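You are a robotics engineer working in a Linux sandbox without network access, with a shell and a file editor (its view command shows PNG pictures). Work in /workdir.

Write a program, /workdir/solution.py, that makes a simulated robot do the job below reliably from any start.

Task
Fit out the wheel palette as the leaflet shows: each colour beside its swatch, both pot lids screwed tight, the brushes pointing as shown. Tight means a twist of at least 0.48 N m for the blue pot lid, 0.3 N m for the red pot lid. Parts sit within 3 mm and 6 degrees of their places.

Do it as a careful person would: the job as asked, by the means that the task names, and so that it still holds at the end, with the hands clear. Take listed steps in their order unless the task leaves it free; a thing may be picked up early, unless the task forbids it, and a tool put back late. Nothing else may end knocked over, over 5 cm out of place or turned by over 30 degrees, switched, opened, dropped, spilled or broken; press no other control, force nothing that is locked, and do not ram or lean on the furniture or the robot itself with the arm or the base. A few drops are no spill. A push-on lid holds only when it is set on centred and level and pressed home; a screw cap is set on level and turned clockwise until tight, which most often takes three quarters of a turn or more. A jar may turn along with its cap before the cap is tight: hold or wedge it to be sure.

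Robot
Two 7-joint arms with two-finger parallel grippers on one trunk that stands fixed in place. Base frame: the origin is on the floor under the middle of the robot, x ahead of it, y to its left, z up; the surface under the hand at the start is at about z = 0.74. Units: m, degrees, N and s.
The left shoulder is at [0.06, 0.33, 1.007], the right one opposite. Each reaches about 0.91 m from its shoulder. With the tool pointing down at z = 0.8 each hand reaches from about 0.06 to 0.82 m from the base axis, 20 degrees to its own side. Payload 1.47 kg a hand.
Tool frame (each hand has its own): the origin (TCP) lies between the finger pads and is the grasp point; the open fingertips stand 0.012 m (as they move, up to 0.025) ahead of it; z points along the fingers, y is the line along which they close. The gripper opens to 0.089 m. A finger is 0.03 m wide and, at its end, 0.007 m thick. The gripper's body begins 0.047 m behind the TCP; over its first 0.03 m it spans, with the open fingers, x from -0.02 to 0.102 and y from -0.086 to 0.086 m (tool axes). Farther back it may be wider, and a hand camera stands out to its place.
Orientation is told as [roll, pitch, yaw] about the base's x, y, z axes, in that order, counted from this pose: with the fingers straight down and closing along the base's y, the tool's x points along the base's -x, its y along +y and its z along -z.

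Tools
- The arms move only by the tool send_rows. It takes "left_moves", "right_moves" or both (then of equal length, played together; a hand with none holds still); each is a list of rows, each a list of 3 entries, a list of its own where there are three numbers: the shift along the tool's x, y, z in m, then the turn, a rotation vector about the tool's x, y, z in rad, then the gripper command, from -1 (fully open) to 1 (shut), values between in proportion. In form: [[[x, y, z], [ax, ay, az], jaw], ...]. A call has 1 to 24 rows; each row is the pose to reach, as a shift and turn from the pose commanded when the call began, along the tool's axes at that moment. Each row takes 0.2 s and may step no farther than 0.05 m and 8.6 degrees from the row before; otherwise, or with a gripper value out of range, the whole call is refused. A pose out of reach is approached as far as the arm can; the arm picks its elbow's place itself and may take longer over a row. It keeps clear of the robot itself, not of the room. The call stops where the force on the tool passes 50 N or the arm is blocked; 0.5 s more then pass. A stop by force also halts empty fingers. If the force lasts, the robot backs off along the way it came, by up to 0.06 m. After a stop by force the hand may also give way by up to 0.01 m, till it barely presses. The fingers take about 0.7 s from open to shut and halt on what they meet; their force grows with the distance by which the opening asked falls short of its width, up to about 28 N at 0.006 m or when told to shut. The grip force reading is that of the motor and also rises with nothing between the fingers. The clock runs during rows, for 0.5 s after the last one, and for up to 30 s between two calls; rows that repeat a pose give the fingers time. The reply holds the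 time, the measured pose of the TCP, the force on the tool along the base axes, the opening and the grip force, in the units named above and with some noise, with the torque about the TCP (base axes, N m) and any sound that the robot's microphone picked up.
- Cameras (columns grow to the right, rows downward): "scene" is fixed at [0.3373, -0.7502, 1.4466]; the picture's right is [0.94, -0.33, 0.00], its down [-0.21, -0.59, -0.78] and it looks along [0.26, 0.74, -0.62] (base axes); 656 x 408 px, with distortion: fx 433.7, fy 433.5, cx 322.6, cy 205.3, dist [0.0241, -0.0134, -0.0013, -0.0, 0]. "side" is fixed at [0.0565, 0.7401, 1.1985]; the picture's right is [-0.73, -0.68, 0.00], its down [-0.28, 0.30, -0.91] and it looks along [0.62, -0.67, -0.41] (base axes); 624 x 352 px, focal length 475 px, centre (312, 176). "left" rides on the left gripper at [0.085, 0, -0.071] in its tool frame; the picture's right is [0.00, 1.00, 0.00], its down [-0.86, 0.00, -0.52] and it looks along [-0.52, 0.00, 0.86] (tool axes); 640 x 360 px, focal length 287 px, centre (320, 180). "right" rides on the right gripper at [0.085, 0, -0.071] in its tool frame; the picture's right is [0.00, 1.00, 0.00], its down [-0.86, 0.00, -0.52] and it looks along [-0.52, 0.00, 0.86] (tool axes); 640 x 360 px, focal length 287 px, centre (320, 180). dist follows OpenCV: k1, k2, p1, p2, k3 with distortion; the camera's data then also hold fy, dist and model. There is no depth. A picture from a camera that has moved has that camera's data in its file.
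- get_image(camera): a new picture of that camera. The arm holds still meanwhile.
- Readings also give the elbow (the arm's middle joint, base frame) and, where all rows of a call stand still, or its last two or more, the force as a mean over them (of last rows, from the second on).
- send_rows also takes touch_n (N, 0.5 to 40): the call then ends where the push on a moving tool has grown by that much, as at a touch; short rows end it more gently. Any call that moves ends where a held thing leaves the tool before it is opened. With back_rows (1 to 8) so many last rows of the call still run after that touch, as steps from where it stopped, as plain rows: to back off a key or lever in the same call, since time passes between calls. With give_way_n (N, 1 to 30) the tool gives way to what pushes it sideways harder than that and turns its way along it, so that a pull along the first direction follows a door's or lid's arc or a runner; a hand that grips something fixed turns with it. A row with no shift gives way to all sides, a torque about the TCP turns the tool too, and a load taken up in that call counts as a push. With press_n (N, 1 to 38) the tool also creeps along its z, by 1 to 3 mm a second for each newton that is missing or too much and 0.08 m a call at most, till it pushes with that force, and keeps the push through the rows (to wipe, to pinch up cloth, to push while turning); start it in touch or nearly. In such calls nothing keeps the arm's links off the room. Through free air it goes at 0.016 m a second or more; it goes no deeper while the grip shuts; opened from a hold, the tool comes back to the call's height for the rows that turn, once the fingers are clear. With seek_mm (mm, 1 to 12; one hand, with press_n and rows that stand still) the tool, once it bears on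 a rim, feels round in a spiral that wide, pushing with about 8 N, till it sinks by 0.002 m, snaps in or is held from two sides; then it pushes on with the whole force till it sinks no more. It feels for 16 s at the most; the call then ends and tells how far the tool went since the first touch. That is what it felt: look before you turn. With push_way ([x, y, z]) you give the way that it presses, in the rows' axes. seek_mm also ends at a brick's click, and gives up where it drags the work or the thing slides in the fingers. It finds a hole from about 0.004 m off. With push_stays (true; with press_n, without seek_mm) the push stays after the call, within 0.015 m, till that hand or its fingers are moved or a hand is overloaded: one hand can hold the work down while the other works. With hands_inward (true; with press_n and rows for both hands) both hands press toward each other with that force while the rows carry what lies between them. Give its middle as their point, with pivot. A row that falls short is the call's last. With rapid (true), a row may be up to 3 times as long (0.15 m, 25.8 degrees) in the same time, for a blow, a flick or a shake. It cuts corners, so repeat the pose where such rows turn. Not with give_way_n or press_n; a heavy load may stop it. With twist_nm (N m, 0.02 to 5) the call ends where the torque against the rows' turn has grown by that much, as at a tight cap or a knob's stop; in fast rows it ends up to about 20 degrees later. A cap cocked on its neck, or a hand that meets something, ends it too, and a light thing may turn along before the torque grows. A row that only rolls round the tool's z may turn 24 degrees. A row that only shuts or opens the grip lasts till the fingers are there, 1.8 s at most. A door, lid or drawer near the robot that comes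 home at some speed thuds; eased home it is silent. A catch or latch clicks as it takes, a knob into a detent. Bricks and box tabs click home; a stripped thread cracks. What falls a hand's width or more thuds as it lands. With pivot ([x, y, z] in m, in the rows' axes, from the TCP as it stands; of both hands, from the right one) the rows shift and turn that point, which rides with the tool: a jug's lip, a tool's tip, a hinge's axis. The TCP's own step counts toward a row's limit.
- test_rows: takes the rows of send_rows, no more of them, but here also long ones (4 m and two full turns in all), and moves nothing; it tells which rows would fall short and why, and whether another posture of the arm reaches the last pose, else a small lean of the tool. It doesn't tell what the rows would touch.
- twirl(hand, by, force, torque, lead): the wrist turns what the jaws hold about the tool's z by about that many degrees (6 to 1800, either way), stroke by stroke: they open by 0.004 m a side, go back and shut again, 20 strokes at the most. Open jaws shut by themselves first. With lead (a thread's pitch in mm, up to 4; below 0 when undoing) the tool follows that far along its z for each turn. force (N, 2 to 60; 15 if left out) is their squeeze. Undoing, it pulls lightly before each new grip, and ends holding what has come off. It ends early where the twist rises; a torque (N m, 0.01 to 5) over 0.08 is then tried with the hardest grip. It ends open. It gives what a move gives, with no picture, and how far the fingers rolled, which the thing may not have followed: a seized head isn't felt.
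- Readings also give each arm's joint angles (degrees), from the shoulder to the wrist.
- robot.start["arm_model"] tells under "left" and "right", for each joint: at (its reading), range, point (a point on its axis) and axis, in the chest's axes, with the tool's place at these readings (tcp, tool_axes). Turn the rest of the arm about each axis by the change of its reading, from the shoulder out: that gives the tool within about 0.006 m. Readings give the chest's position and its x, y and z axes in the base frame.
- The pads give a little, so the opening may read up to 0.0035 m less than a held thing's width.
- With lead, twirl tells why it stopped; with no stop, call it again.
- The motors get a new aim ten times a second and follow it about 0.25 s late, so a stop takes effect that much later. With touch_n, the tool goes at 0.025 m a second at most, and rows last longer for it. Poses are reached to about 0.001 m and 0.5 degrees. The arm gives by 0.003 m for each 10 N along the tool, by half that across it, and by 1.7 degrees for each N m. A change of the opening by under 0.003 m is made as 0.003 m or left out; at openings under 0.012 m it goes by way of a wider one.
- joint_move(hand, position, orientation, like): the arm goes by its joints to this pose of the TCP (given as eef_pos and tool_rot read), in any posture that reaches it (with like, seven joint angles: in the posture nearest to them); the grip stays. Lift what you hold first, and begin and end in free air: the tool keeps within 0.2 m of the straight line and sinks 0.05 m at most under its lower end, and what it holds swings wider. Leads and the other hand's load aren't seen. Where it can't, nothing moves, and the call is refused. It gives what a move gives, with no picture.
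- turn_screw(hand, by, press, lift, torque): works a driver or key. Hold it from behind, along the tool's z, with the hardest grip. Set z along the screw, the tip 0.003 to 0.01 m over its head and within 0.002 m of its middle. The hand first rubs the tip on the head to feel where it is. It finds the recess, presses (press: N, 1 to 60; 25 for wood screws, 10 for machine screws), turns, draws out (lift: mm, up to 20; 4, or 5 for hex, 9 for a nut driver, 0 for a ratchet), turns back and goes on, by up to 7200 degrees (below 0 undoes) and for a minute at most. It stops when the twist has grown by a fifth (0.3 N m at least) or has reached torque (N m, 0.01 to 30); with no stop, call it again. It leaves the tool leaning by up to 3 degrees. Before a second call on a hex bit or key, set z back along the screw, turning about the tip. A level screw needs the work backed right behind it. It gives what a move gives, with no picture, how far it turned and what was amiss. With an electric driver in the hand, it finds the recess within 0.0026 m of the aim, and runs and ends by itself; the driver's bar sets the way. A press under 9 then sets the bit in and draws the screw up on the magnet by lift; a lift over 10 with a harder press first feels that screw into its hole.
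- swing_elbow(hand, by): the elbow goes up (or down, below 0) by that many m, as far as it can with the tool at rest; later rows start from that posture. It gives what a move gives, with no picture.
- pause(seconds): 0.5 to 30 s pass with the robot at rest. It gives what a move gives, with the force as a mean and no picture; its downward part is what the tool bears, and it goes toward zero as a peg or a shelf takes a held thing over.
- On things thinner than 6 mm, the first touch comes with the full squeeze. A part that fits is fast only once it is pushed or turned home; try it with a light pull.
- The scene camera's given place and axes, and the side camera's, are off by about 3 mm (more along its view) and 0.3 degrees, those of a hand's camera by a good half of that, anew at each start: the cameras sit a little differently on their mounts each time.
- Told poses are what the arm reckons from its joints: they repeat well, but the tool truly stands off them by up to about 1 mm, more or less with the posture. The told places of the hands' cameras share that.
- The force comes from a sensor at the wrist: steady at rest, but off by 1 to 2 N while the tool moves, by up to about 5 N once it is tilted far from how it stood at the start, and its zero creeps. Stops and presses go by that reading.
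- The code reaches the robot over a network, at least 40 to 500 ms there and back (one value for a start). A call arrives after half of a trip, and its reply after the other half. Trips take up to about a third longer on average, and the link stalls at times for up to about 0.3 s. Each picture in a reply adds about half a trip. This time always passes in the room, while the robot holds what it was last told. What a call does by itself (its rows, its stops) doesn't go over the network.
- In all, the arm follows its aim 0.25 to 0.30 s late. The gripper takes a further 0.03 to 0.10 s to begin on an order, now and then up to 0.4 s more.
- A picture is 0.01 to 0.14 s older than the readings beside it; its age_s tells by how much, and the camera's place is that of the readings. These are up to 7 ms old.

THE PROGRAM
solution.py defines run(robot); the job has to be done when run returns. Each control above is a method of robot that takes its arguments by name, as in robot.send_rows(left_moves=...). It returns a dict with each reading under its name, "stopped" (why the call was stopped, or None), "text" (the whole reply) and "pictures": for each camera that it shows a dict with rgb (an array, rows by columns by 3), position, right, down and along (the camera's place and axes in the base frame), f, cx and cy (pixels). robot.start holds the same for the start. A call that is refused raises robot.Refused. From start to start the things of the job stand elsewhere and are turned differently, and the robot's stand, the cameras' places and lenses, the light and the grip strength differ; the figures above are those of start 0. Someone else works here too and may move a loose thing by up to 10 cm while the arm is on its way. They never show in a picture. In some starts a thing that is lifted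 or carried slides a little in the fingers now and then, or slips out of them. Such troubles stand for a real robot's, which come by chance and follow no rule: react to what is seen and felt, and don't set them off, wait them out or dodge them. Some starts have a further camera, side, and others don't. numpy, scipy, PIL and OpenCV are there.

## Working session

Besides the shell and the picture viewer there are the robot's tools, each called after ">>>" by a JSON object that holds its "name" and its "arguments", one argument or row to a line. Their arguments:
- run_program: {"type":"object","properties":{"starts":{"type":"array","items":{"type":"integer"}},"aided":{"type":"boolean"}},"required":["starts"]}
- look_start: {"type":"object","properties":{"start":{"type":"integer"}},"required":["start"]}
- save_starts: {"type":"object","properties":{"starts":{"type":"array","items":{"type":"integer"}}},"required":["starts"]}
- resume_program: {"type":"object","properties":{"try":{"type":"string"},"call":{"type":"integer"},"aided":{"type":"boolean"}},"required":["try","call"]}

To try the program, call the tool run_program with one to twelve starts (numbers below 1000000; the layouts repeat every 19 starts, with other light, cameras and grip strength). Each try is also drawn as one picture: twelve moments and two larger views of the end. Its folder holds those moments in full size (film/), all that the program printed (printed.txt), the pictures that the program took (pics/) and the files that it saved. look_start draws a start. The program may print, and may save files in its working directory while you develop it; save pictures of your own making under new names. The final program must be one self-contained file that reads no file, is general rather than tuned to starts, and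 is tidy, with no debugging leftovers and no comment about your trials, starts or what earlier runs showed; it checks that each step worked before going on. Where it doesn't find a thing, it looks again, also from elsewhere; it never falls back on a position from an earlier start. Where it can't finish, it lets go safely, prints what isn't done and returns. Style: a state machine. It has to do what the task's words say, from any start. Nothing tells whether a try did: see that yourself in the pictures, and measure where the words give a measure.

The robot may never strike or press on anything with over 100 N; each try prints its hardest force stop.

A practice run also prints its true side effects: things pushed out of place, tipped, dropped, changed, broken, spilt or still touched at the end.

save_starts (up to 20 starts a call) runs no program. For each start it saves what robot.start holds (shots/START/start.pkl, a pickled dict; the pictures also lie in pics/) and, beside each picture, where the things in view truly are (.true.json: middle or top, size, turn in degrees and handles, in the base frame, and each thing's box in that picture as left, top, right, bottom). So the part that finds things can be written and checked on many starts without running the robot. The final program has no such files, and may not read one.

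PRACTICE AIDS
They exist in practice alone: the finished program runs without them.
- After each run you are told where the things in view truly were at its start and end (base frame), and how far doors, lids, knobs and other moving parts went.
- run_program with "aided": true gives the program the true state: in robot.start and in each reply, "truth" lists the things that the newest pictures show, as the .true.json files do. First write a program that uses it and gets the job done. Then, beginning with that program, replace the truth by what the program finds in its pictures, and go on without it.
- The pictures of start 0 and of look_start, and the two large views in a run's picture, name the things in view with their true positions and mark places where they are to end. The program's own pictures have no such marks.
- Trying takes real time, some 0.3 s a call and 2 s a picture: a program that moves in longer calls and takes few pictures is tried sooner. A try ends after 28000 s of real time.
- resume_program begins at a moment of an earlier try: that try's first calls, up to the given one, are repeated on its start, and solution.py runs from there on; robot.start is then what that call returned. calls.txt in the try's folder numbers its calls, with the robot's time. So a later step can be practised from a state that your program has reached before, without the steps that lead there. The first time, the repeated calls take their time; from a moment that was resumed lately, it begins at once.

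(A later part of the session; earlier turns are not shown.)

```bash
cd /workdir && cat src/c_vision.py
```

```text
# ---------------------------------------------------------------------------- vision

LOCKED = 1e-7
MOUNT_SPREAD = (0.0015, 0.0015, 0.003, 0.15, 0.15, 0.15)
MARCH = np.geomspace(0.001, 0.08, 20)
OPEN_VIEW = Relief(0.0, [])
FINE = (4, 3, 3, 2, 1.5)      # how far the rounds of a fine fit look for edges, in pixels


class Lens:
    """What is learnt about a hand camera: the error of its mount and its colour cast."""

    def __init__(self):
        self.mount = np.eye(4)
        self.cast = None


class View:
    """A hand camera's picture, with the table as white and the fingers masked."""

    def __init__(self, picture, lens, tool, width):
        self.lens, self.tool = lens, tool
        self.told = shift(*picture["position"])
        axes = np.column_stack([picture["right"], picture["down"], picture["along"]])
        self.told[:3, :3] = Rotation.from_matrix(axes).as_matrix()
        self.focal, self.centre = picture["f"], np.array([picture["cx"], picture["cy"]]) - 0.5

        rgb = picture["rgb"].astype(np.float32)
        grey = rgb.mean(axis=2)
        low, high = np.percentile(grey, (60, 90))
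        white = np.median(rgb[(grey >= low) & (grey <= high)], axis=0)
        if lens.cast is None:
            lens.cast = white / white.mean()
        self.image = rgb / (lens.cast * white.mean())
        light = cv2.GaussianBlur(self.image ** 2.2, (0, 0), 0.7)
        level = 1.6 * cv2.blur(cv2.dilate(light, np.ones((9, 9), np.uint8)), (3, 3)) + 0.05
        self.slopes = [cv2.Sobel(light, -1, 1 - k, k, scale=0.125) / level for k in (0, 1)]

        self.clear = np.zeros(grey.shape, np.float32)
        self.clear[6:-6, 6:-6] = 1
        for side in (-1, 1):
            for section in ([(0, 0), (0.008, 0), (0.012, 0.036), (0, 0.036)],
                            [(0, 0.03), (0.012, 0.03), (0.04, 0.06), (0.05, 0.08), (-0.004, 0.08), (-0.004, 0.06)]):
                self.mask(apply(tool, [(x, side * (width / 2 + out), fingertip(width) - back)
                                       for x in (-0.016, 0.016) for out, back in section]))

    def mask(self, points):
        """Leave out what lies behind the hull of these points."""
        outline = cv2.convexHull(np.round(self.project(points)).astype(np.int32))
        cv2.fillConvexPoly(self.clear, outline, 0)
        cv2.polylines(self.clear, [outline], True, 0, 6)

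    @property
    def camera(self):
        return self.told @ self.lens.mount

    @property
    def eye(self):
        return self.camera[:3, 3]

    def project(self, points):
        local = apply(np.linalg.inv(self.camera), points)
        return self.focal * local[..., :2] / np.maximum(local[..., 2:], 1e-3) + self.centre

    @staticmethod
    def sample(image, pixels):
        pixels = np.atleast_2d(pixels).astype(np.float32)
        flat = pixels.ndim == 2
        values = cv2.remap(image, pixels[None] if flat else pixels, None, cv2.INTER_LINEAR)
        return values[0] if flat else values

    def shows(self, points):
        return self.sample(self.clear, self.project(points)) > 0.99

    def outline(self, edges_for, pose, relief, contains=None):
        """Those of a model's edges that nothing hides from this camera."""
        eye = apply(np.linalg.inv(pose), self.eye)
        edges = edges_for(eye)
        sight = edges[:, None, :3] + unit(eye - edges[:, :3])[:, None] * MARCH[:, None]
        world = apply(pose, sight)
        aside = np.linalg.norm((world - world[:, :1])[..., :2], axis=2) > 1.2 * relief.CELL
        hidden = aside & (relief.height(world) > world[..., 2] + 0.0015)
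        if contains:
            hidden |= contains(sight)
        return edges[~hidden.any(axis=1) & self.shows(apply(pose, edges[:, :3]))]

    def crossings(self, edges, pose):
        """The points of a model's edges, and the picture's directions across them."""
        points, tangents = apply(pose, edges[:, :3]), edges[:, 3:6] @ pose[:3, :3].T
        along = unit(self.project(points + 1e-5 * tangents) - self.project(points))
        return points, along[:, ::-1] * (1, -1)

    def strength(self, edges, probes, across):
        """How steeply the picture changes across each edge, at each of its probe pixels."""
        slope = sum(self.sample(self.slopes[k], probes) * across[:, k, None, None] for k in (0, 1))
        return np.sqrt(np.mean(slope ** 2, axis=2)) * (edges[:, 6:] * slope.sum(axis=2) >= 0)

    def match(self, edges, pose, reach):
        """Look across each model edge, up to `reach` pixels, for an edge in the picture.

        Gives the model's points, their gradients (pixels across the edge for each metre
        that they move), the offsets found in pixels and how distinct those edges are.
        """
        points, across = self.crossings(edges, pose)
        pixels, across = self.project(points)[:, None], across[:, None]
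        gradients = dot(self.project(points[:, None] + 1e-5 * np.eye(3)) - pixels, across) / 1e-5
        offsets = np.arange(-reach - 0.5, reach + 0.6, 0.5)
        strength = self.strength(edges, pixels + offsets[:, None] * across, across[:, 0])
        before, here, after = strength[:, :-2], strength[:, 1:-1], strength[:, 2:]
        distinct = distinctness(here) * (here > before) * (here >= after)
        merit = distinct * here ** 0.3 * np.exp(-0.7 * (offsets[1:-1] / reach) ** 2)
        best = np.arange(len(edges)), merit.argmax(axis=1)
        between = 0.25 * (after - before) / np.maximum(2 * here - before - after, 1e-6)
        return points, gradients, offsets[1:-1][best[1]] + np.clip(between[best], -0.25, 0.25), distinct[best]


def distinctness(strength):
    return strength ** 2 / (strength ** 2 + 0.03 ** 2)


def moments(gradients, levers):
    """Rows that take a shift and a turn in degrees to the pixels by which the edges move."""
    return np.hstack([gradients, np.radians(np.cross(levers, gradients))])


def trust(offsets, distinct, reach):
    """Robust weights of matched edges."""
    return distinct / (1 + (offsets / (0.3 * reach)) ** 2) / reach ** 2


def support(offsets, distinct):
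    """The share of an outline that the picture bears out."""
    return float(np.mean(distinct * np.exp(-0.5 * (offsets / 0.9) ** 2))) if len(offsets) else 0.0


def on_level(slide, spin):
    """The spread of a pose that can only slide and spin on a level surface."""
    return slide, slide, LOCKED, LOCKED, LOCKED, spin


def fit(edges_for, pose, views, relief, spread, reaches, contains=None, middle=(0, 0, 0), axes=np.eye(4), focus=np.inf):
    """Fit a model's edges to the pictures; gives its pose and the support for it.

    `spread` is how far the pose may be off, as shifts along and turns about `axes`.
    Edges count less where they lie farther than `focus` from the point `middle`.
    """
    anchor = shift(*apply(pose, middle))
    anchor[:3, :3] = axes[:3, :3]
    relative, change = np.linalg.inv(anchor) @ pose, np.zeros(6)
    stiffness = np.diag(np.asarray(spread, float) ** -2.0)
    for count, reach in enumerate(reaches):
        if count % 3 == 0:
            outlines = [(view, view.outline(edges_for, pose, relief, contains)) for view in views]
            outlines = [(view, edges) for view, edges in outlines if len(edges) > 8]
        if not outlines:
            return pose, 0.0
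        matches = [view.match(edges, pose, reach) for view, edges in outlines]
        points, gradients, offsets, distinct = map(np.concatenate, zip(*matches))
        levers = points - apply(pose, middle)
        rows = moments(gradients @ axes[:3, :3], levers @ axes[:3, :3])
        nearness = 1 / (1 + dot(levers, levers) / focus ** 2)
        step = np.zeros(6)
        for _ in range(3):
            weighted = rows.T * nearness * trust(offsets - rows @ step, distinct, reach)
            step = np.linalg.solve(weighted @ rows + stiffness, weighted @ offsets - stiffness @ change)
        change += step
        pose = anchor @ shift(*change[:3]) @ turn(change[3:]) @ relative
    return pose, support(offsets - rows @ step, distinct)


def calibrate(palette, views, relief):
    """Fit the palette's pose and the mounts of both cameras together."""
    lenses = list(dict.fromkeys(view.lens for view in views))
    spread = np.concatenate([(0.02, 0.02, 0.0005, LOCKED, LOCKED, 5)] + [MOUNT_SPREAD] * len(lenses))
    stiffness, start, change = np.diag(spread ** -2.0), palette, np.zeros(len(spread))
    for reach in (10, 8, 7, 6, 5, 4, 3, 2, 2, 1.5, 1.5):
        normal, pull, supports = stiffness.copy(), -stiffness @ change, []
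        for view in views:
            edges = view.outline(palette_edges, palette, relief)
            if len(edges) < 30:
                continue
            points, gradients, offsets, distinct = view.match(edges, palette, reach)
            rows, column = np.zeros((len(points), len(spread))), 6 + 6 * lenses.index(view.lens)
            rows[:, :6] = moments(gradients, points - palette[:3, 3])
            own = view.camera[:3, :3]
            rows[:, column:column + 6] = -moments(gradients @ own, (points - view.eye) @ own)
            weighted = rows.T * trust(offsets, distinct, reach)
            information, demand = weighted @ rows, weighted @ offsets
            # The arm stands a little off its told pose, differently in each picture.
            own = slice(column, column + 6)
            wobble = np.diag(np.repeat([0.0004, 0.05], 3) ** -2.0)
            absorbed = information[:, own] @ np.linalg.inv(information[own, own] + wobble)
            normal += information - absorbed @ information[own]
            pull += demand - absorbed @ demand[own]
            supports.append(support(offsets, distinct))
        change += np.linalg.solve(normal, pull)
        palette = shift(*change[:3]) @ about(start[:3, 3], turn(change[3:6])) @ start
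        for lens, error in zip(lenses, change[6:].reshape(-1, 6)):
            lens.mount = shift(*error[:3]) @ turn(error[3:])
    return palette, np.median(supports or [0.0])


def saturation(colour):
    return angle_between(np.asarray(colour), np.ones(3))


def colour_distance(colours, colour):
    """How far seen colours are from a known one, in spreads; light may vary much more than hue."""
    hue = angle_between(colours + 0.02, np.add(colour, 0.02))
    light = np.log((np.linalg.norm(colours, axis=-1) + 0.02) / np.linalg.norm(colour))
    return np.hypot(hue / (3.5 + 0.12 * saturation(colour)), (light + 0.1) / 0.35)


def likeness(colours, colour):
    return np.exp(-0.5 * (colour_distance(colours, colour) / 1.5) ** 2).astype(np.float32)


class Mosaic:
    """The pictures joined into one map of a level plane."""
    CELL = 0.002

    def __init__(self, views, z, low=(0.2, -0.8), high=(0.96, 0.62)):
        xs, ys = (np.arange(first, last, self.CELL) for first, last in zip(low, high))
        self.points = grid(xs, ys, [z]).reshape(len(xs), len(ys), 3)
        total, weights = np.zeros(self.points.shape), np.full(self.points.shape[:2], 1e-9)
        for view in views:
            pixels, distance = view.project(self.points), np.linalg.norm(view.eye - self.points, axis=2)
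            inside = view.sample(cv2.blur(view.clear, (15, 15)) * view.clear, pixels)
            weight = inside ** 4 * ((view.eye[2] - z) / distance) ** 8 * (0.3 / distance) ** 4
            total += weight[..., None] * view.sample(view.image, pixels)
            weights += weight
        self.seen = weights > 1e-4
        self.image = np.where(self.seen[..., None], total / weights[..., None], 1).astype(np.float32)

    def mean(self, values, offsets):
        """For each cell, the mean of the values at these offsets from it."""
        cells = np.round(offsets[:, :2] / self.CELL).astype(int)
        span = abs(cells).max()
        kernel = np.zeros((2 * span + 1,) * 2, np.float32)
        np.add.at(kernel, tuple((cells + span).T), 1 / len(cells))
        return cv2.filter2D(values, -1, kernel)

    def best_pose(self, score_at, yaws):
        """The level pose that scores highest, given a map of scores for each yaw."""
        score, yaw = max(((score_at(turn(UP * yaw)), yaw) for yaw in yaws), key=lambda pair: pair[0].max())
        return shift(*self.points.reshape(-1, 3)[score.argmax()]) @ turn(UP * yaw), float(score.max())

    def peaks(self, score, allowed, count):
        """The cells of the highest local maxima."""
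        score = (score * (allowed & self.seen)).astype(np.float32)
        cells = np.argwhere((score == cv2.dilate(score, np.ones((13, 13), np.uint8))) & (score > 0.005))
        return [tuple(cell) for cell in cells[np.argsort(-score[tuple(cells.T)])[:count]]]


def find_palette(views, z):
    """The palette's pose from the order of its swatches, or None."""
    mosaic = Mosaic(views, z)
    maps = {name: cv2.blur(likeness(mosaic.image, colour), (5, 5)) for name, colour in COLOURS.items()}

    def score_at(spin):
        steps = {name: np.round(apply(spin, 0.05 * heading(angle))[:2] / mosaic.CELL).astype(int)
                 for name, angle in WHEEL.items()}
        return sum(np.roll(maps[name], -step, axis=(0, 1)) for name, step in steps.items()) / len(maps)

    pose, score = mosaic.best_pose(score_at, np.arange(0, 360, 4))
    pose, quality = fit(palette_edges, pose @ shift(*-HUB), views, OPEN_VIEW, on_level(0.01, 5), (8, 6, 5, 4, 3, 2))
    note('palette score', round(score, 2), round(quality, 2))  # dbg
    return pose if score > 0.55 or (score > 0.3 and quality > 0.3) else None


def find_mat(views, z, relief):
    """The mat's pose, from its green against the table."""
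    mosaic = Mosaic(views, z)
    green = np.log(mosaic.image[..., 1] + 0.05) - np.log(mosaic.image[..., 0] + 0.05)
    green, border = np.clip(green, -0.05, 0.2), mat_edges(UP)
    inward = 0.008 * np.cross(UP, border[:, 3:6])

    def score_at(spin):
        return (mosaic.mean(green, apply(spin, border[:, :3] + inward))
                - mosaic.mean(green, apply(spin, border[:, :3] - inward)))

    pose = mosaic.best_pose(score_at, np.arange(-12, 13, 2))[0]
    return fit(mat_edges, pose, views, relief, on_level(0.01, 2), (8, 6, 4, 3, 2))[0]


def fit_part(shape, pose, views, relief, spread, reaches, axes=np.eye(4)):
    return fit(shape.edges, pose, views, relief, spread, reaches, shape.contains, shape.middle, axes)


def seen_colour(shape, pose, views):
    """The median colour of a part at this pose, or None if no picture shows it."""
    points = apply(pose, shape.skin)
    colours = [colour for view in views for colour in view.sample(view.image, view.project(points))[view.shows(points)]]
    return np.median(colours, axis=0) if len(colours) > 3 else None


def best_views(views, point, count=4):
    """The pictures that show this point largest and from most nearly above."""
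    showing = [view for view in views if view.shows(point + circle(0.012, count=4)).sum() > 2]
    return sorted(showing, key=lambda view: np.linalg.norm(view.eye - point) ** 2 / (view.eye - point)[2])[:count]


def tilt_of(shape, pose):
    """How far a part leans from the way in which it is fitted."""
    return abs(angle_between(pose[:3, 2], UP) - (90 if shape.lying else 0))


def levelled(shape, pose):
    axis = pose[:3, 2]
    return about(apply(pose, shape.middle), swing(axis, axis * (1, 1, 0) if shape.lying else UP)) @ pose


def resting(shape, pose, floor):
    """This pose, moved up or down until its lowest point is at the floor's height."""
    return raised(pose, floor - apply(pose, shape.hull)[:, 2].min())


def round_seeds(part, mosaic, allowed):
    """Rough poses at which the mosaic has a round outline of the part's size about its colour."""
    shape, tones = part.shape, np.log(cv2.GaussianBlur(mosaic.image, (0, 0), 0.6) + 0.12)
    slopes = [cv2.Sobel(tones, -1, k, 1 - k, scale=0.125) for k in (0, 1)]
    roundness = 0.0
    for outward in circle(1.0, count=16):
        strength = np.sqrt(np.mean((slopes[0] * outward[0] + slopes[1] * outward[1]) ** 2, axis=2))
        edge = cv2.dilate(distinctness(strength).astype(np.float32), np.ones((3, 3), np.uint8))
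        roundness += mosaic.mean(edge, outward[None] * shape.radius) / 16
    score = roundness ** 3 * mosaic.mean(likeness(mosaic.image, part.colour), shape.skin)
    return [shift(*mosaic.points[cell] - shape.middle) for cell in mosaic.peaks(score, allowed, 6)]


def bar_seeds(part, mosaic, allowed):
    """Rough poses of a brush, both ways round, from a bar of its handle's colour."""
    like, handle = likeness(mosaic.image, part.colour), np.outer(np.linspace(-0.064, 0.064, 33), UP)
    spins = [turn(UP * yaw) @ turn((-90, 0, 0)) for yaw in range(0, 180, 4)]

    def score(spin):
        beside = [mosaic.mean(like, apply(spin, handle + (across, 0, 0))) for across in (-0.012, 0.012)]
        return mosaic.mean(like, apply(spin, handle)) - np.maximum(*beside)

    scores = np.array([score(spin) for spin in spins])
    return [shift(*mosaic.points[cell]) @ spins[scores[(..., *cell)].argmax()] @ turn((0, way, 0)) @ shift(z=0.0225)
            for cell in mosaic.peaks(scores.max(axis=0), allowed, 2) for way in (0, 180)]


def scan(shape, pose, views, relief, shifts):
    """Of these shifts of a pose, the one that lays its outline on the most edges."""
    total = np.zeros(len(shifts))
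    for view in views:
        edges = view.outline(shape.edges, pose, relief, shape.contains)[::2]
        if len(edges) > 4:
            points, across = view.crossings(edges, pose)
            total += distinctness(view.strength(edges, view.project(points[:, None] + shifts), across)).sum(axis=0)
    return shift(*shifts[total.argmax()]) @ pose


def ground_gap(shape, pose, floor):
    """The least height of a part over the ground beneath it."""
    points = apply(pose, np.vstack([shape.hull * (k, k, 1) for k in (0.9, 0.65)]))
    return float(np.min(points[:, 2] - floor.height(points)))


def match_part(part, seed, views, relief, floor):
    """Fit a part near a rough pose, level or else leaning; gives its pose and a score up to 1."""
    shape, middle = part.shape, apply(seed, part.shape.middle)
    views = best_views(views, middle)
    spin = 25 if shape.foot else LOCKED

    def attempt(pose, spread):
        pose, quality = fit_part(shape, pose, views, relief, spread, (5, 4, 3, 3, 2, 1.5))
        colour = seen_colour(shape, pose, views)
        if colour is None or not (shape.lying or -0.004 < ground_gap(shape, pose, floor) < 0.007):
            return pose, 0.0
        return pose, quality * float(likeness(colour, part.colour)) ** 0.3

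    def best(attempts):
        return max(attempts, key=lambda result: result[1])

    steps = np.arange(-0.7, 0.71, 0.07) * max(shape.radius, 0.015) * (1.5 if shape.foot else 1)
    if shape.lying:
        shifts = grid(steps[::2] / 2, [0.0], steps * 1.5) @ seed[:3, :3].T
        return attempt(scan(shape, seed, views, relief, shifts), (0.01, 0.01, 0.01, 3, 3, 5))

    ground = floor.height(middle + np.vstack([np.zeros(3), circle(shape.radius, count=12)]))
    level = levelled(shape, seed)
    starts = [scan(shape, resting(shape, level, height), views, relief, grid(steps, steps, [0.0]))
              for height in {ground[0], np.median(ground), ground.min(), ground.max()}]
    flat = best(attempt(start @ turn(UP * yaw), on_level(0.01, spin))
                for start in starts for yaw in ((0, 30, 60) if shape.foot else (0,)))
    steady = abs(floor.height(flat[0][:3, 3]) - flat[0][2, 3]) < 0.001
    if flat[1] > 0.6 and steady and np.ptp(ground) < 0.002:
        return flat

    leans = [rotation_of(seed @ np.linalg.inv(level)), *22 * heading(np.arange(0, 360, 60))]
    if flat[1] < 0.45:
        leans += [*90 * heading(np.arange(0, 360, 45))]
    base = shift(*middle - apply(flat[0], shape.middle)) @ flat[0]
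    starts = [resting(shape, about(middle, turn(lean)) @ base, ground.min()) for lean in leans]
    leaning = best(attempt(scan(shape, start, views[:2], relief, grid(steps[4:-4:2], steps[4:-4:2], [0.0])),
                           (0.01, 0.01, 0.004, 12, 12, spin)) for start in starts)
    note('      flat %.2f steady %d lean %.2f tilt %.0f' % (flat[1], steady, leaning[1], tilt_of(shape, leaning[0])))  # dbg
    return leaning if leaning[1] > flat[1] + 0.09 * steady and tilt_of(shape, leaning[0]) > 6 else flat


def find_part(world, part, views, low, high, on_plate, least):
    """The best match for a part within a rectangle of the table, if it scores this much; else None."""
    shape, relief, floor = part.shape, world.relief(without=part), world.relief(bare=True)
    height = {CUP: 0.028, BRUSH: 0.032, POT: 0.024}.get(shape, 0.019)
    levels = [(height, 0.016)]      # of the part's top and, at most, of the ground there
    if on_plate:
        levels += [(height + PLATE_THICKNESS, 0.045), (height, 0.045), (0.011, 0.045)][:1 + 2 * shape.lying]
    found, score = None, least
    for top, highest in levels:
        mosaic = Mosaic(views, world.table + top, low, high)
        margin = 0.0 if shape.lying else 0.008
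        ground = floor.height(mosaic.points, margin)
        allowed = (relief.height(mosaic.points, margin) <= ground) & (ground < world.table + highest + 0.03 * shape.lying)
        for seed in (bar_seeds if shape.lying else round_seeds)(part, mosaic, allowed):
            pose, quality = match_part(part, seed, views, relief, floor)
            note('   seed', part.name, np.round(seed[:3, 3], 3), np.round(pose[:3, 3], 4), round(tilt_of(shape, pose)), round(quality, 2))  # dbg
            if quality > score and is_likeliest(world, part, pose, views):
                found, score = pose, quality
            if score > 0.55 and not shape.lying:
                break
        if score > 0.55:
            break
    part.score = score  # dbg
    return found


def is_likeliest(world, part, pose, views):
    """Whether no other part of the same shape has a colour nearer to that seen at this pose."""
    colour = seen_colour(part.shape, pose, best_views(views, apply(pose, part.shape.middle)))
    rivals = [other for other in world.parts if other.shape is part.shape]
    return colour is not None and min(rivals, key=lambda other: colour_distance(colour, other.colour)) is part


def track_palette(world, views, place=(0, 0, 0), focus=np.inf):
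    """Bring the palette's pose up to date, best near a place on it; False if it isn't thereabouts."""
    empty = [part.place[:3, 3] for part in world.parts if part.shape is POT and not part.seated]
    edges_for, relief, best, score = partial(palette_edges, empty_sockets=empty), world.relief(), None, 0.35
    for spread, reaches in ((on_level(0.002, 0.3), ()), (on_level(0.01, 3), (14, 12, 10, 8, 6, 5))):
        pose, quality = fit(edges_for, world.palette, views, relief, spread, reaches + FINE, middle=place, focus=focus)
        note('   palette', round(quality, 2), np.round((apply(pose, place) - apply(world.palette, place))[:2] * 1e3, 1), round(bearing(pose[:3, 0]) - bearing(world.palette[:3, 0]), 2))  # dbg
        if quality > score:
            best, score = pose, quality + 0.1
        if quality > 0.55:
            break
    if best is not None:
        world.move_palette(best)
    return best is not None


def sight(world, part, pose, views):
    """The part's pose if these pictures show it within 3 mm of this one; else None."""
    shape = part.shape
    spread = on_level(0.002, 3 if shape.foot or shape.lying else LOCKED)
    fitted, quality = fit_part(shape, pose, views, world.relief(without=part), spread, FINE)
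    colour = seen_colour(shape, fitted, views)
    offset = np.linalg.norm(apply(fitted, shape.middle) - apply(pose, shape.middle))
    note('   sight', part.name, round(quality, 2), np.round((apply(fitted, shape.middle) - apply(pose, shape.middle))[:2] * 1e3, 1), colour if colour is None else round(float(colour_distance(colour, part.colour)), 1))  # dbg
    alike = colour is not None and colour_distance(colour, part.colour) < 3.5
    return fitted if alike and quality > 0.33 and offset < 0.003 else None


def update_parts(world, views, low, high, on_plate):
    """Within a rectangle of the table, look for the parts that are unknown or have left their poses.

    A part that was seated counts as seated until it is seen elsewhere.
    """
    def in_doubt(part):
        if part.pose is None:
            return True
        inside = np.all((low < part.middle[:2]) & (part.middle[:2] < high)) and not world.covered(part)
        showing = best_views(views, part.middle, 2)
        return bool(inside and showing) and sight(world, part, part.pose, showing) is None

    doubtful = [part for part in world.parts if in_doubt(part)]
    for part in doubtful:
        if not part.seated:
            part.pose = None
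    for part in sorted(doubtful, key=lambda part: (part.shape is CAKE, -saturation(part.colour), part.colour[0])):
        pose = find_part(world, part, views, low, high, on_plate, 0.5 if part.seated else 0.4)
        if pose is not None:
            world.put(part, pose, best_views(views, apply(pose, part.shape.middle)))
        note('   found', part.name, None if pose is None else (np.round(part.middle, 4), round(tilt_of(part.shape, pose)), round(part.score, 2), int(part.seated)))  # dbg


def fit_held(shape, expected, view, wobble):
    """The pose of a part in the fingers, which may have let it slide or turn between them."""
    across = unit(view.tool[:3, 1] * (1, 1, 0))
    axes = np.eye(4)
    axes[:3, :3] = np.column_stack([np.cross(across, UP), across, UP])
    spin, middle = 3 if shape.foot else LOCKED, apply(expected, shape.middle)
    kept = fit_part(shape, expected, [view], OPEN_VIEW, (0.002, 0.0002, 0.0002, LOCKED, wobble, spin), FINE, axes)
    if shape.lying:     # seen from its end, it shows neither its height nor its lean
        return kept[0]
    slides = grid(np.arange(-0.012, 0.0125, 0.001), [0.0], np.arange(-0.012, 0.0045, 0.001)) @ axes[:3, :3].T
    starts = [scan(shape, about(middle, turn(across * lean)) @ expected, [view], OPEN_VIEW, slides) for lean in (-12, 0, 12)]
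    slid = max((fit_part(shape, start, [view], OPEN_VIEW, (0.004, 0.0002, 0.004, LOCKED, 8, spin), FINE, axes)
                for start in starts), key=lambda result: result[1])
    note('   held', *[(round(q, 2), np.round((apply(p, shape.middle) - middle) @ axes[:3, :3] * 1e3, 1), np.round(rotation_of(p @ np.linalg.inv(expected)) @ axes[:3, :3], 1)[1:]) for p, q in (kept, slid)])  # dbg
    return slid[0] if slid[1] > kept[1] + 0.13 else kept[0]
```

```bash
cd /workdir && cat src/d_arm.py src/e_plan.py
```

```text
# ---------------------------------------------------------------------------- arms

FULL_OPENING = 0.0888
UPPER_ARM, FOREARM, FOREARM_KINK = 0.2977, 0.3512, 12.75
WRIST_OFFSET, HAND_LENGTH = 0.076, 0.247
SHOULDER = (0.06, 0.33, 1.007)
WORK_REACH = 0.632
ROWS_PER_CALL = 20


def fingertip(opening):
    """How far the fingertips stand ahead of the TCP at this opening."""
    return np.sqrt(0.055 ** 2 - (opening / 2 - 0.0089) ** 2) - 0.03


class Arm:
    """One arm with its gripper and camera. `aim` follows the pose that the robot was told."""

    def __init__(self, robot, side):
        self.robot, self.side = robot, side
        self.sign = 1 if side == "left" else -1
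        self.shoulder = np.multiply(SHOULDER, (1, self.sign, 1))
        self.reply = robot.start
        self.aim = self.pose
        self.opening = FULL_OPENING
        self.lens = Lens()

    def reading(self, name):
        return np.array(self.reply[f"{self.side}_{name}"], float)

    @property
    def pose(self):
        rotation = Rotation.from_euler("xyz", self.reading("tool_rot"), degrees=True)
        return shift(*self.reading("eef_pos")) @ turn(rotation.as_rotvec(degrees=True)) @ TOOL_DOWN

    @property
    def width(self):
        return float(self.reading("width"))

    def load(self, point):
        """The force on the tool and its torque about this point."""
        force = self.reading("ft_force")
        return np.array([force, self.reading("moment") + np.cross(self.reading("eef_pos") - point, force)])

    def _wrist(self, position, axis):
        """The arm's stretch, the wrist's bend and the two tool directions that roll counts from."""
        line = position - HAND_LENGTH * axis - self.shoulder
        wrist = line - WRIST_OFFSET * unit(line - dot(line, axis)[..., None] * axis)
        stretch = np.linalg.norm(wrist, axis=-1)
        cosine = (stretch ** 2 + FOREARM ** 2 - UPPER_ARM ** 2) / (2 * stretch * FOREARM)
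        dip = np.arccos(np.clip(cosine, -1, 1)) - np.arcsin(wrist[..., 2] / stretch)
        dip = (dip + np.radians(FOREARM_KINK))[..., None]
        outward = unit(line * (1, 1, 0))
        forearm = outward * np.cos(dip) - UP * np.sin(dip)
        ahead = unit(forearm - dot(forearm, axis)[..., None] * axis)
        bend = angle_between(forearm, axis) * np.sign(dot(ahead, outward))
        return stretch, bend, ahead, self.sign * np.cross(ahead, axis)

    def posture(self, poses):
        """Stretch, wrist bend and roll; the last joint stops near rolls of 0 and 360."""
        stretch, bend, ahead, aside = self._wrist(poses[..., :3, 3], poses[..., :3, 2])
        facing = -poses[..., :3, 0]
        return stretch, bend, np.degrees(np.arctan2(dot(facing, aside), dot(facing, ahead))) % 360

    def compose(self, position, roll, axis=-UP):
        """The tool pose with this TCP, roll and finger direction."""
        position = np.asarray(position, float)
        _, _, ahead, aside = self._wrist(position, axis)
        across = -np.cos(np.radians(roll)) * ahead - np.sin(np.radians(roll)) * aside
        pose = shift(*position)
        pose[:3, :3] = np.column_stack([across, np.cross(axis, across), axis])
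        return pose

    def strain(self, poses):
        """How awkward these poses are for the arm; infinite where it can't take them."""
        stretch, bend, roll = self.posture(poses)
        spare = np.minimum(roll, 360 - roll) * np.sin(np.radians(bend))
        cost = (np.maximum(stretch - 0.605, 0) / 0.02) ** 2
        cost = cost + (np.maximum(30 - spare, 0) / 15) ** 2 + (np.maximum(30 - bend, 0) / 12) ** 2
        return np.where((stretch < WORK_REACH) & (bend > 14) & (spare > 11), cost, np.inf)

    def path(self, goal, stride=0.045):
        """Poses along the straight line to the goal; the roll goes the way that the wrist allows."""
        start = self.aim
        felt = self.reading("joint angles")[6] + 180
        first = felt + (self.posture(start)[2] - felt + 180) % 360 - 180
        last = self.posture(goal)[2]
        if abs((last - first + 180) % 360 - 180) < 10:
            last = first + (last - first + 180) % 360 - 180

        def poses(count):
            return [self.compose((1 - k) * start[:3, 3] + k * goal[:3, 3], (1 - k) * first + k * last,
                                 unit((1 - k) * start[:3, 2] + k * goal[:3, 2]))
                    for k in np.linspace(0, 1, count + 1)]

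        trial = poses(12)
        steps = np.linalg.norm([difference(a, b) for a, b in zip(trial, trial[1:])], axis=2)
        return poses(max(1, int(np.ceil(12 * np.max(steps / (stride, 7.8))))))[1:]

    def follow(self, poses, **options):
        """Play these poses as rows. Tells whether the last one was reached without a stop."""
        jaw = float(np.clip(1 - 2 * self.opening / FULL_OPENING, -1, 1))
        for first in range(0, len(poses), ROWS_PER_CALL):
            batch = poses[first:first + ROWS_PER_CALL]
            steps = [difference(self.aim, pose) for pose in batch]
            rows = [[move.tolist(), np.radians(spin).tolist(), jaw] for move, spin in steps]
            self.reply = self.robot.send_rows(**{f"{self.side}_moves": rows}, **options)
            trace(self, batch, options)  # dbg
            miss, twist = np.linalg.norm(difference(batch[-1], self.pose), axis=1)
            if "on the row" in (self.reply["stopped"] or ""):
                line = unit((batch[-1] - self.aim)[:3, 3])
                self.aim = shift(*line * dot((self.pose - self.aim)[:3, 3], line)) @ self.aim
                return False
            if self.reply["stopped"] or miss > 0.005 or twist > 3:
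                self.aim = self.pose
                return False
            self.aim = batch[-1]
        return True

    def move(self, goal, stride=0.045, **options):
        return self.follow(self.path(goal, stride), **options)

    def settle_at(self, goal, **options):
        """Move through free air and come to rest; the reading then corrects the drift of `aim`."""
        for _ in range(3):
            self.follow(self.path(goal) + [goal, goal], **options)
            if self.reply["stopped"]:
                return False
            move, spin = difference(goal, self.pose)
            if np.linalg.norm(move) < 0.002 and np.linalg.norm(spin) < 1.5:
                self.aim = goal @ shift(*0.4 * move) @ turn(0.4 * spin)
                return True
            self.aim = self.pose
        return False

    def set_opening(self, opening):
        self.opening = min(opening, FULL_OPENING)
        self.follow([self.aim])

    def look(self):
        reply = self.robot.get_image(camera=self.side)
        picture = reply["pictures"][self.side]
        record(self, picture, reply)  # dbg
        return View(picture, self.lens, self.pose, self.width)

    def viewpoint(self, point, roll, height):
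        """A pose from which the camera looks down on the point, or the nearest one in reach."""
        position = np.array([point[0], point[1], height])
        position += (0.06 - 0.3 * (height - point[2])) * -self.compose(position, roll)[:3, 0]
        while self.posture(self.compose(position, roll))[0] > WORK_REACH - 0.01:
            position -= 0.005 * unit((position - self.shoulder) * (1, 1, 0))
        return self.compose(position, roll)


# ---------------------------------------------------------------------------- planning

PICK_PLAY, PLACE_PLAY = 0.010, 0.005    # how much wider than a part the fingers open
TRAVEL_HEIGHT = 0.063                   # over the table; clear of any loose part


def gripper_points(width, play):
    """Points on the underside of the gripper as it opens from this width by the play."""
    ends = [(width / 2, 0.0), ((width + play) / 2 + 0.002, 0.0)]
    flank = [((width + play) / 2 + out, back)
             for out, back in ((0.007, 0.0), (0.0085, 0.017), (0.01, 0.035), (0.02, 0.046), (0.033, 0.057))]
    fingers = [(x, side * y, fingertip(width) - back)
               for x in np.linspace(-0.015, 0.015, 5) for side in (-1, 1) for y, back in ends + flank]
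    half = (width + play) / 2 + 0.042
    body = grid(np.linspace(-0.02, 0.102, 7), np.linspace(-half, half, 7), [-0.047])
    return np.vstack([fingers, body, grid([-0.05], (-0.04, 0.0, 0.04), (-0.08, -0.11, -0.14))])


def carried(poses, points):
    return np.einsum("nij,kj->nki", poses[:, :3, :3], points) + poses[:, None, :3, 3]


def headroom(poses, points, relief, margin):
    """For each tool pose, the least height of the tool's points over the relief."""
    world = carried(poses, points)
    return np.min(world[..., 2] - relief.height(world, margin), axis=1)


def lift_for(poses, points, relief, table):
    """How far these tool poses must be raised for the tool's points to pass over everything."""
    world = carried(np.array(poses), points)
    floor = np.maximum(relief.height(world, 0.008) + 0.012, table + TRAVEL_HEIGHT)
    return max(0.0, float(np.max(floor - world[..., 2])))


def grasps_of(shape):
    """Tool poses on a part in its own frame, and their costs."""
    poses, costs = [], []
    for rank, grip in enumerate(shape.grips):
        for lean in np.arange(-30, 31, 5) if shape.lying else np.arange(-75, 76, 5):
            if shape.lying:
                tips = [shift(z=BRUSH_GRIP) @ turn((0, lean + way, 0)) @ TOOL_DOWN @ shift(z=grip) for way in (90, -90)]
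            else:   # a leaning finger holds the part near its lower corner
                tip = shift(z=grip) @ turn((0, lean, 0)) @ TOOL_DOWN @ shift(x=0.007 * np.clip(lean / 20, -1, 1))
                tips = [turn(UP * spin) @ tip for spin in (range(0, 90, 5) if shape.foot else (0,))]
            poses += [tip @ shift(z=-fingertip(shape.grip_width)) for tip in tips]
            costs += [1.2 * rank + (lean / 15) ** 2] * len(tips)
    return np.array(poses), np.array(costs)


def spins_of(shape):
    """The turns about a part's axis that leave it looking the same."""
    return np.array([turn(UP * spin) for spin in range(0, 360, 90 if shape.foot else 5)])


def pose_costs(arm, shape, poses, relief, picking):
    """What it costs the arm to pick or place a part with these tool poses; infinite if it can't."""
    flat = poses.reshape(-1, 4, 4)
    tilt = angle_between(flat[:, :3, 2], -UP)
    costs = np.maximum(arm.strain(flat), arm.strain(raised(flat, 0.045))) + (tilt / 25) ** 2
    costs += abs(arm.posture(flat)[2] - 80) / 400 + (flat[:, 2, 1] / 0.2) ** 2
    costs[tilt > 55] = np.inf
    points = gripper_points(shape.grip_width, PICK_PLAY if picking else PLACE_PLAY)
    left = np.isfinite(costs)
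    for margin, room, fine in ((0.001, 0.0008, np.inf), (0.002, 0.001, 3.0), (0.004 + 0.002 * picking, 0.0018, 1.5)):
        if left.any():
            costs[left] += np.where(headroom(flat[left], points, relief, margin) < room, fine, 0.0)
    return costs.reshape(poses.shape[:-2])


def cheapest_spins(arm, shape, pose, grasps, relief, picking):
    """For each grasp, the cheapest tool pose on a part that has this pose, and its cost."""
    poses = pose @ spins_of(shape)[None] @ grasps[:, None]
    costs = pose_costs(arm, shape, poses, relief, picking)
    best = np.arange(len(grasps)), costs.argmin(axis=1)
    return poses[best], costs[best]


@dataclass
class Transfer:
    """One arm's way of taking a part and putting it down."""
    arm: Arm
    pick: np.ndarray
    place: np.ndarray
    goal: np.ndarray          # the part's pose afterwards
    cost: float
    final: bool = True        # the goal is the part's place on the palette


def plan_transfer(arms, shape, start, goal, relief):
    """The cheapest way of taking a part from one pose to another, or None."""
    grasps, grasp_costs = grasps_of(shape)
    best = None
    for arm in arms:
        picks, pick_costs = cheapest_spins(arm, shape, start, grasps, relief, True)
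        usable = np.isfinite(pick_costs)
        if usable.any():
            places, place_costs = cheapest_spins(arm, shape, goal, grasps[usable], relief, False)
            costs = (grasp_costs + pick_costs)[usable] + place_costs
            k = costs.argmin()
            if costs[k] < (best.cost if best else np.inf):
                best = Transfer(arm, picks[usable][k], places[k], goal, costs[k])
    return best


def place_for(arm, shape, held, goal, relief):
    """The tool pose that brings a held part to the goal with little turning, or None."""
    poses = goal @ spins_of(shape) @ np.linalg.inv(held)
    turning = np.array([np.linalg.norm(difference(arm.aim, pose)[1]) for pose in poses])
    costs = pose_costs(arm, shape, poses, relief, False) + np.minimum(turning / 5, 2 + turning / 200)
    return poses[costs.argmin()] if np.isfinite(costs.min()) else None


def free_spots(world, part, relief, near):
    """Poses on clear, level ground where the part may wait, the nearest to these points first."""
    shape = part.shape
    points = apply(world.mat, grid(np.arange(-0.27, 0.12, 0.02), np.arange(-0.36, 0.37, 0.02), [0.0]))
    points[:, 2] = relief.height(points)
    detour = sum(np.linalg.norm(points - point, axis=1) for point in near) + 0.3 * abs(points[:, 0] - 0.5)
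    spots = []
    for point in points[np.argsort(detour)]:
        for yaw in (0, 90, 180, 270) if shape.lying else (0,):
            pose = shift(*point) @ turn(UP * yaw) @ turn((-90 * shape.lying, 0, 0))
            heights = apply(pose, np.vstack([shape.hull, np.outer(np.linspace(shape.z[0], shape.z[-1], 12), UP)]))
            level = np.ptp(relief.height(heights + circle(0.008, count=4)[:, None])) < 0.001
            if level and point[2] < world.table + 0.01 and relief.height(heights, 0.025).max() < world.table + 0.01:
                if all(np.linalg.norm(point - spot[:3, 3]) > 0.05 or yaw for spot in spots):
                    spots.append(resting(shape, pose, point[2]))
        if len(spots) >= 16:
            break
    return spots


def plan_part(arms, world, part):
    """The next transfer of a part: to its place, or by way of a free spot if that is much easier."""
    shape, relief, goal = part.shape, world.relief(without=part), world.goal(part)
    best = plan_transfer(arms, shape, part.pose, goal, relief)
    lowest = best.cost if best else np.inf
    if lowest > 9:
        for spot in free_spots(world, part, relief, (part.middle, goal[:3, 3])):
            first = plan_transfer(arms, shape, part.pose, spot, relief)
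            second = first and plan_transfer(arms, shape, spot, goal, relief)
            if second and first.cost / 2 + second.cost + 4 < lowest:
                best, lowest, first.final = first, first.cost / 2 + second.cost + 4, False
                if lowest < 9:
                    break
    return best


@dataclass
class Stroke:
    """One arm's way of turning a lid clockwise."""
    arm: Arm
    start: np.ndarray         # the tool's pose in the lid's frame
    span: float

    def pose(self, lid_pose, angle):
        return lid_pose @ turn(-UP * angle) @ self.start


def plan_stroke(arms, lid, relief):
    """The best stroke on a lid, or None."""
    grasps, grasp_costs = grasps_of(lid.shape)
    starts = spins_of(lid.shape)[None, ::-1] @ grasps[:, None]
    best, lowest = None, np.inf
    for arm in arms:
        costs = pose_costs(arm, lid.shape, lid.pose @ starts, relief, True) + grasp_costs[:, None]
        costs[abs(arm.posture(lid.pose @ starts)[2] - 180) > 150] = np.inf
        for steps in (24, 18, 12, 8):
            worst = np.max([np.roll(costs, -k, axis=1) for k in range(steps + 1)], axis=0) + 48 / steps
            if worst.min() < lowest:
                best, lowest = Stroke(arm, starts.reshape(-1, 4, 4)[worst.argmin()], 5 * steps), worst.min()
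    return best
```

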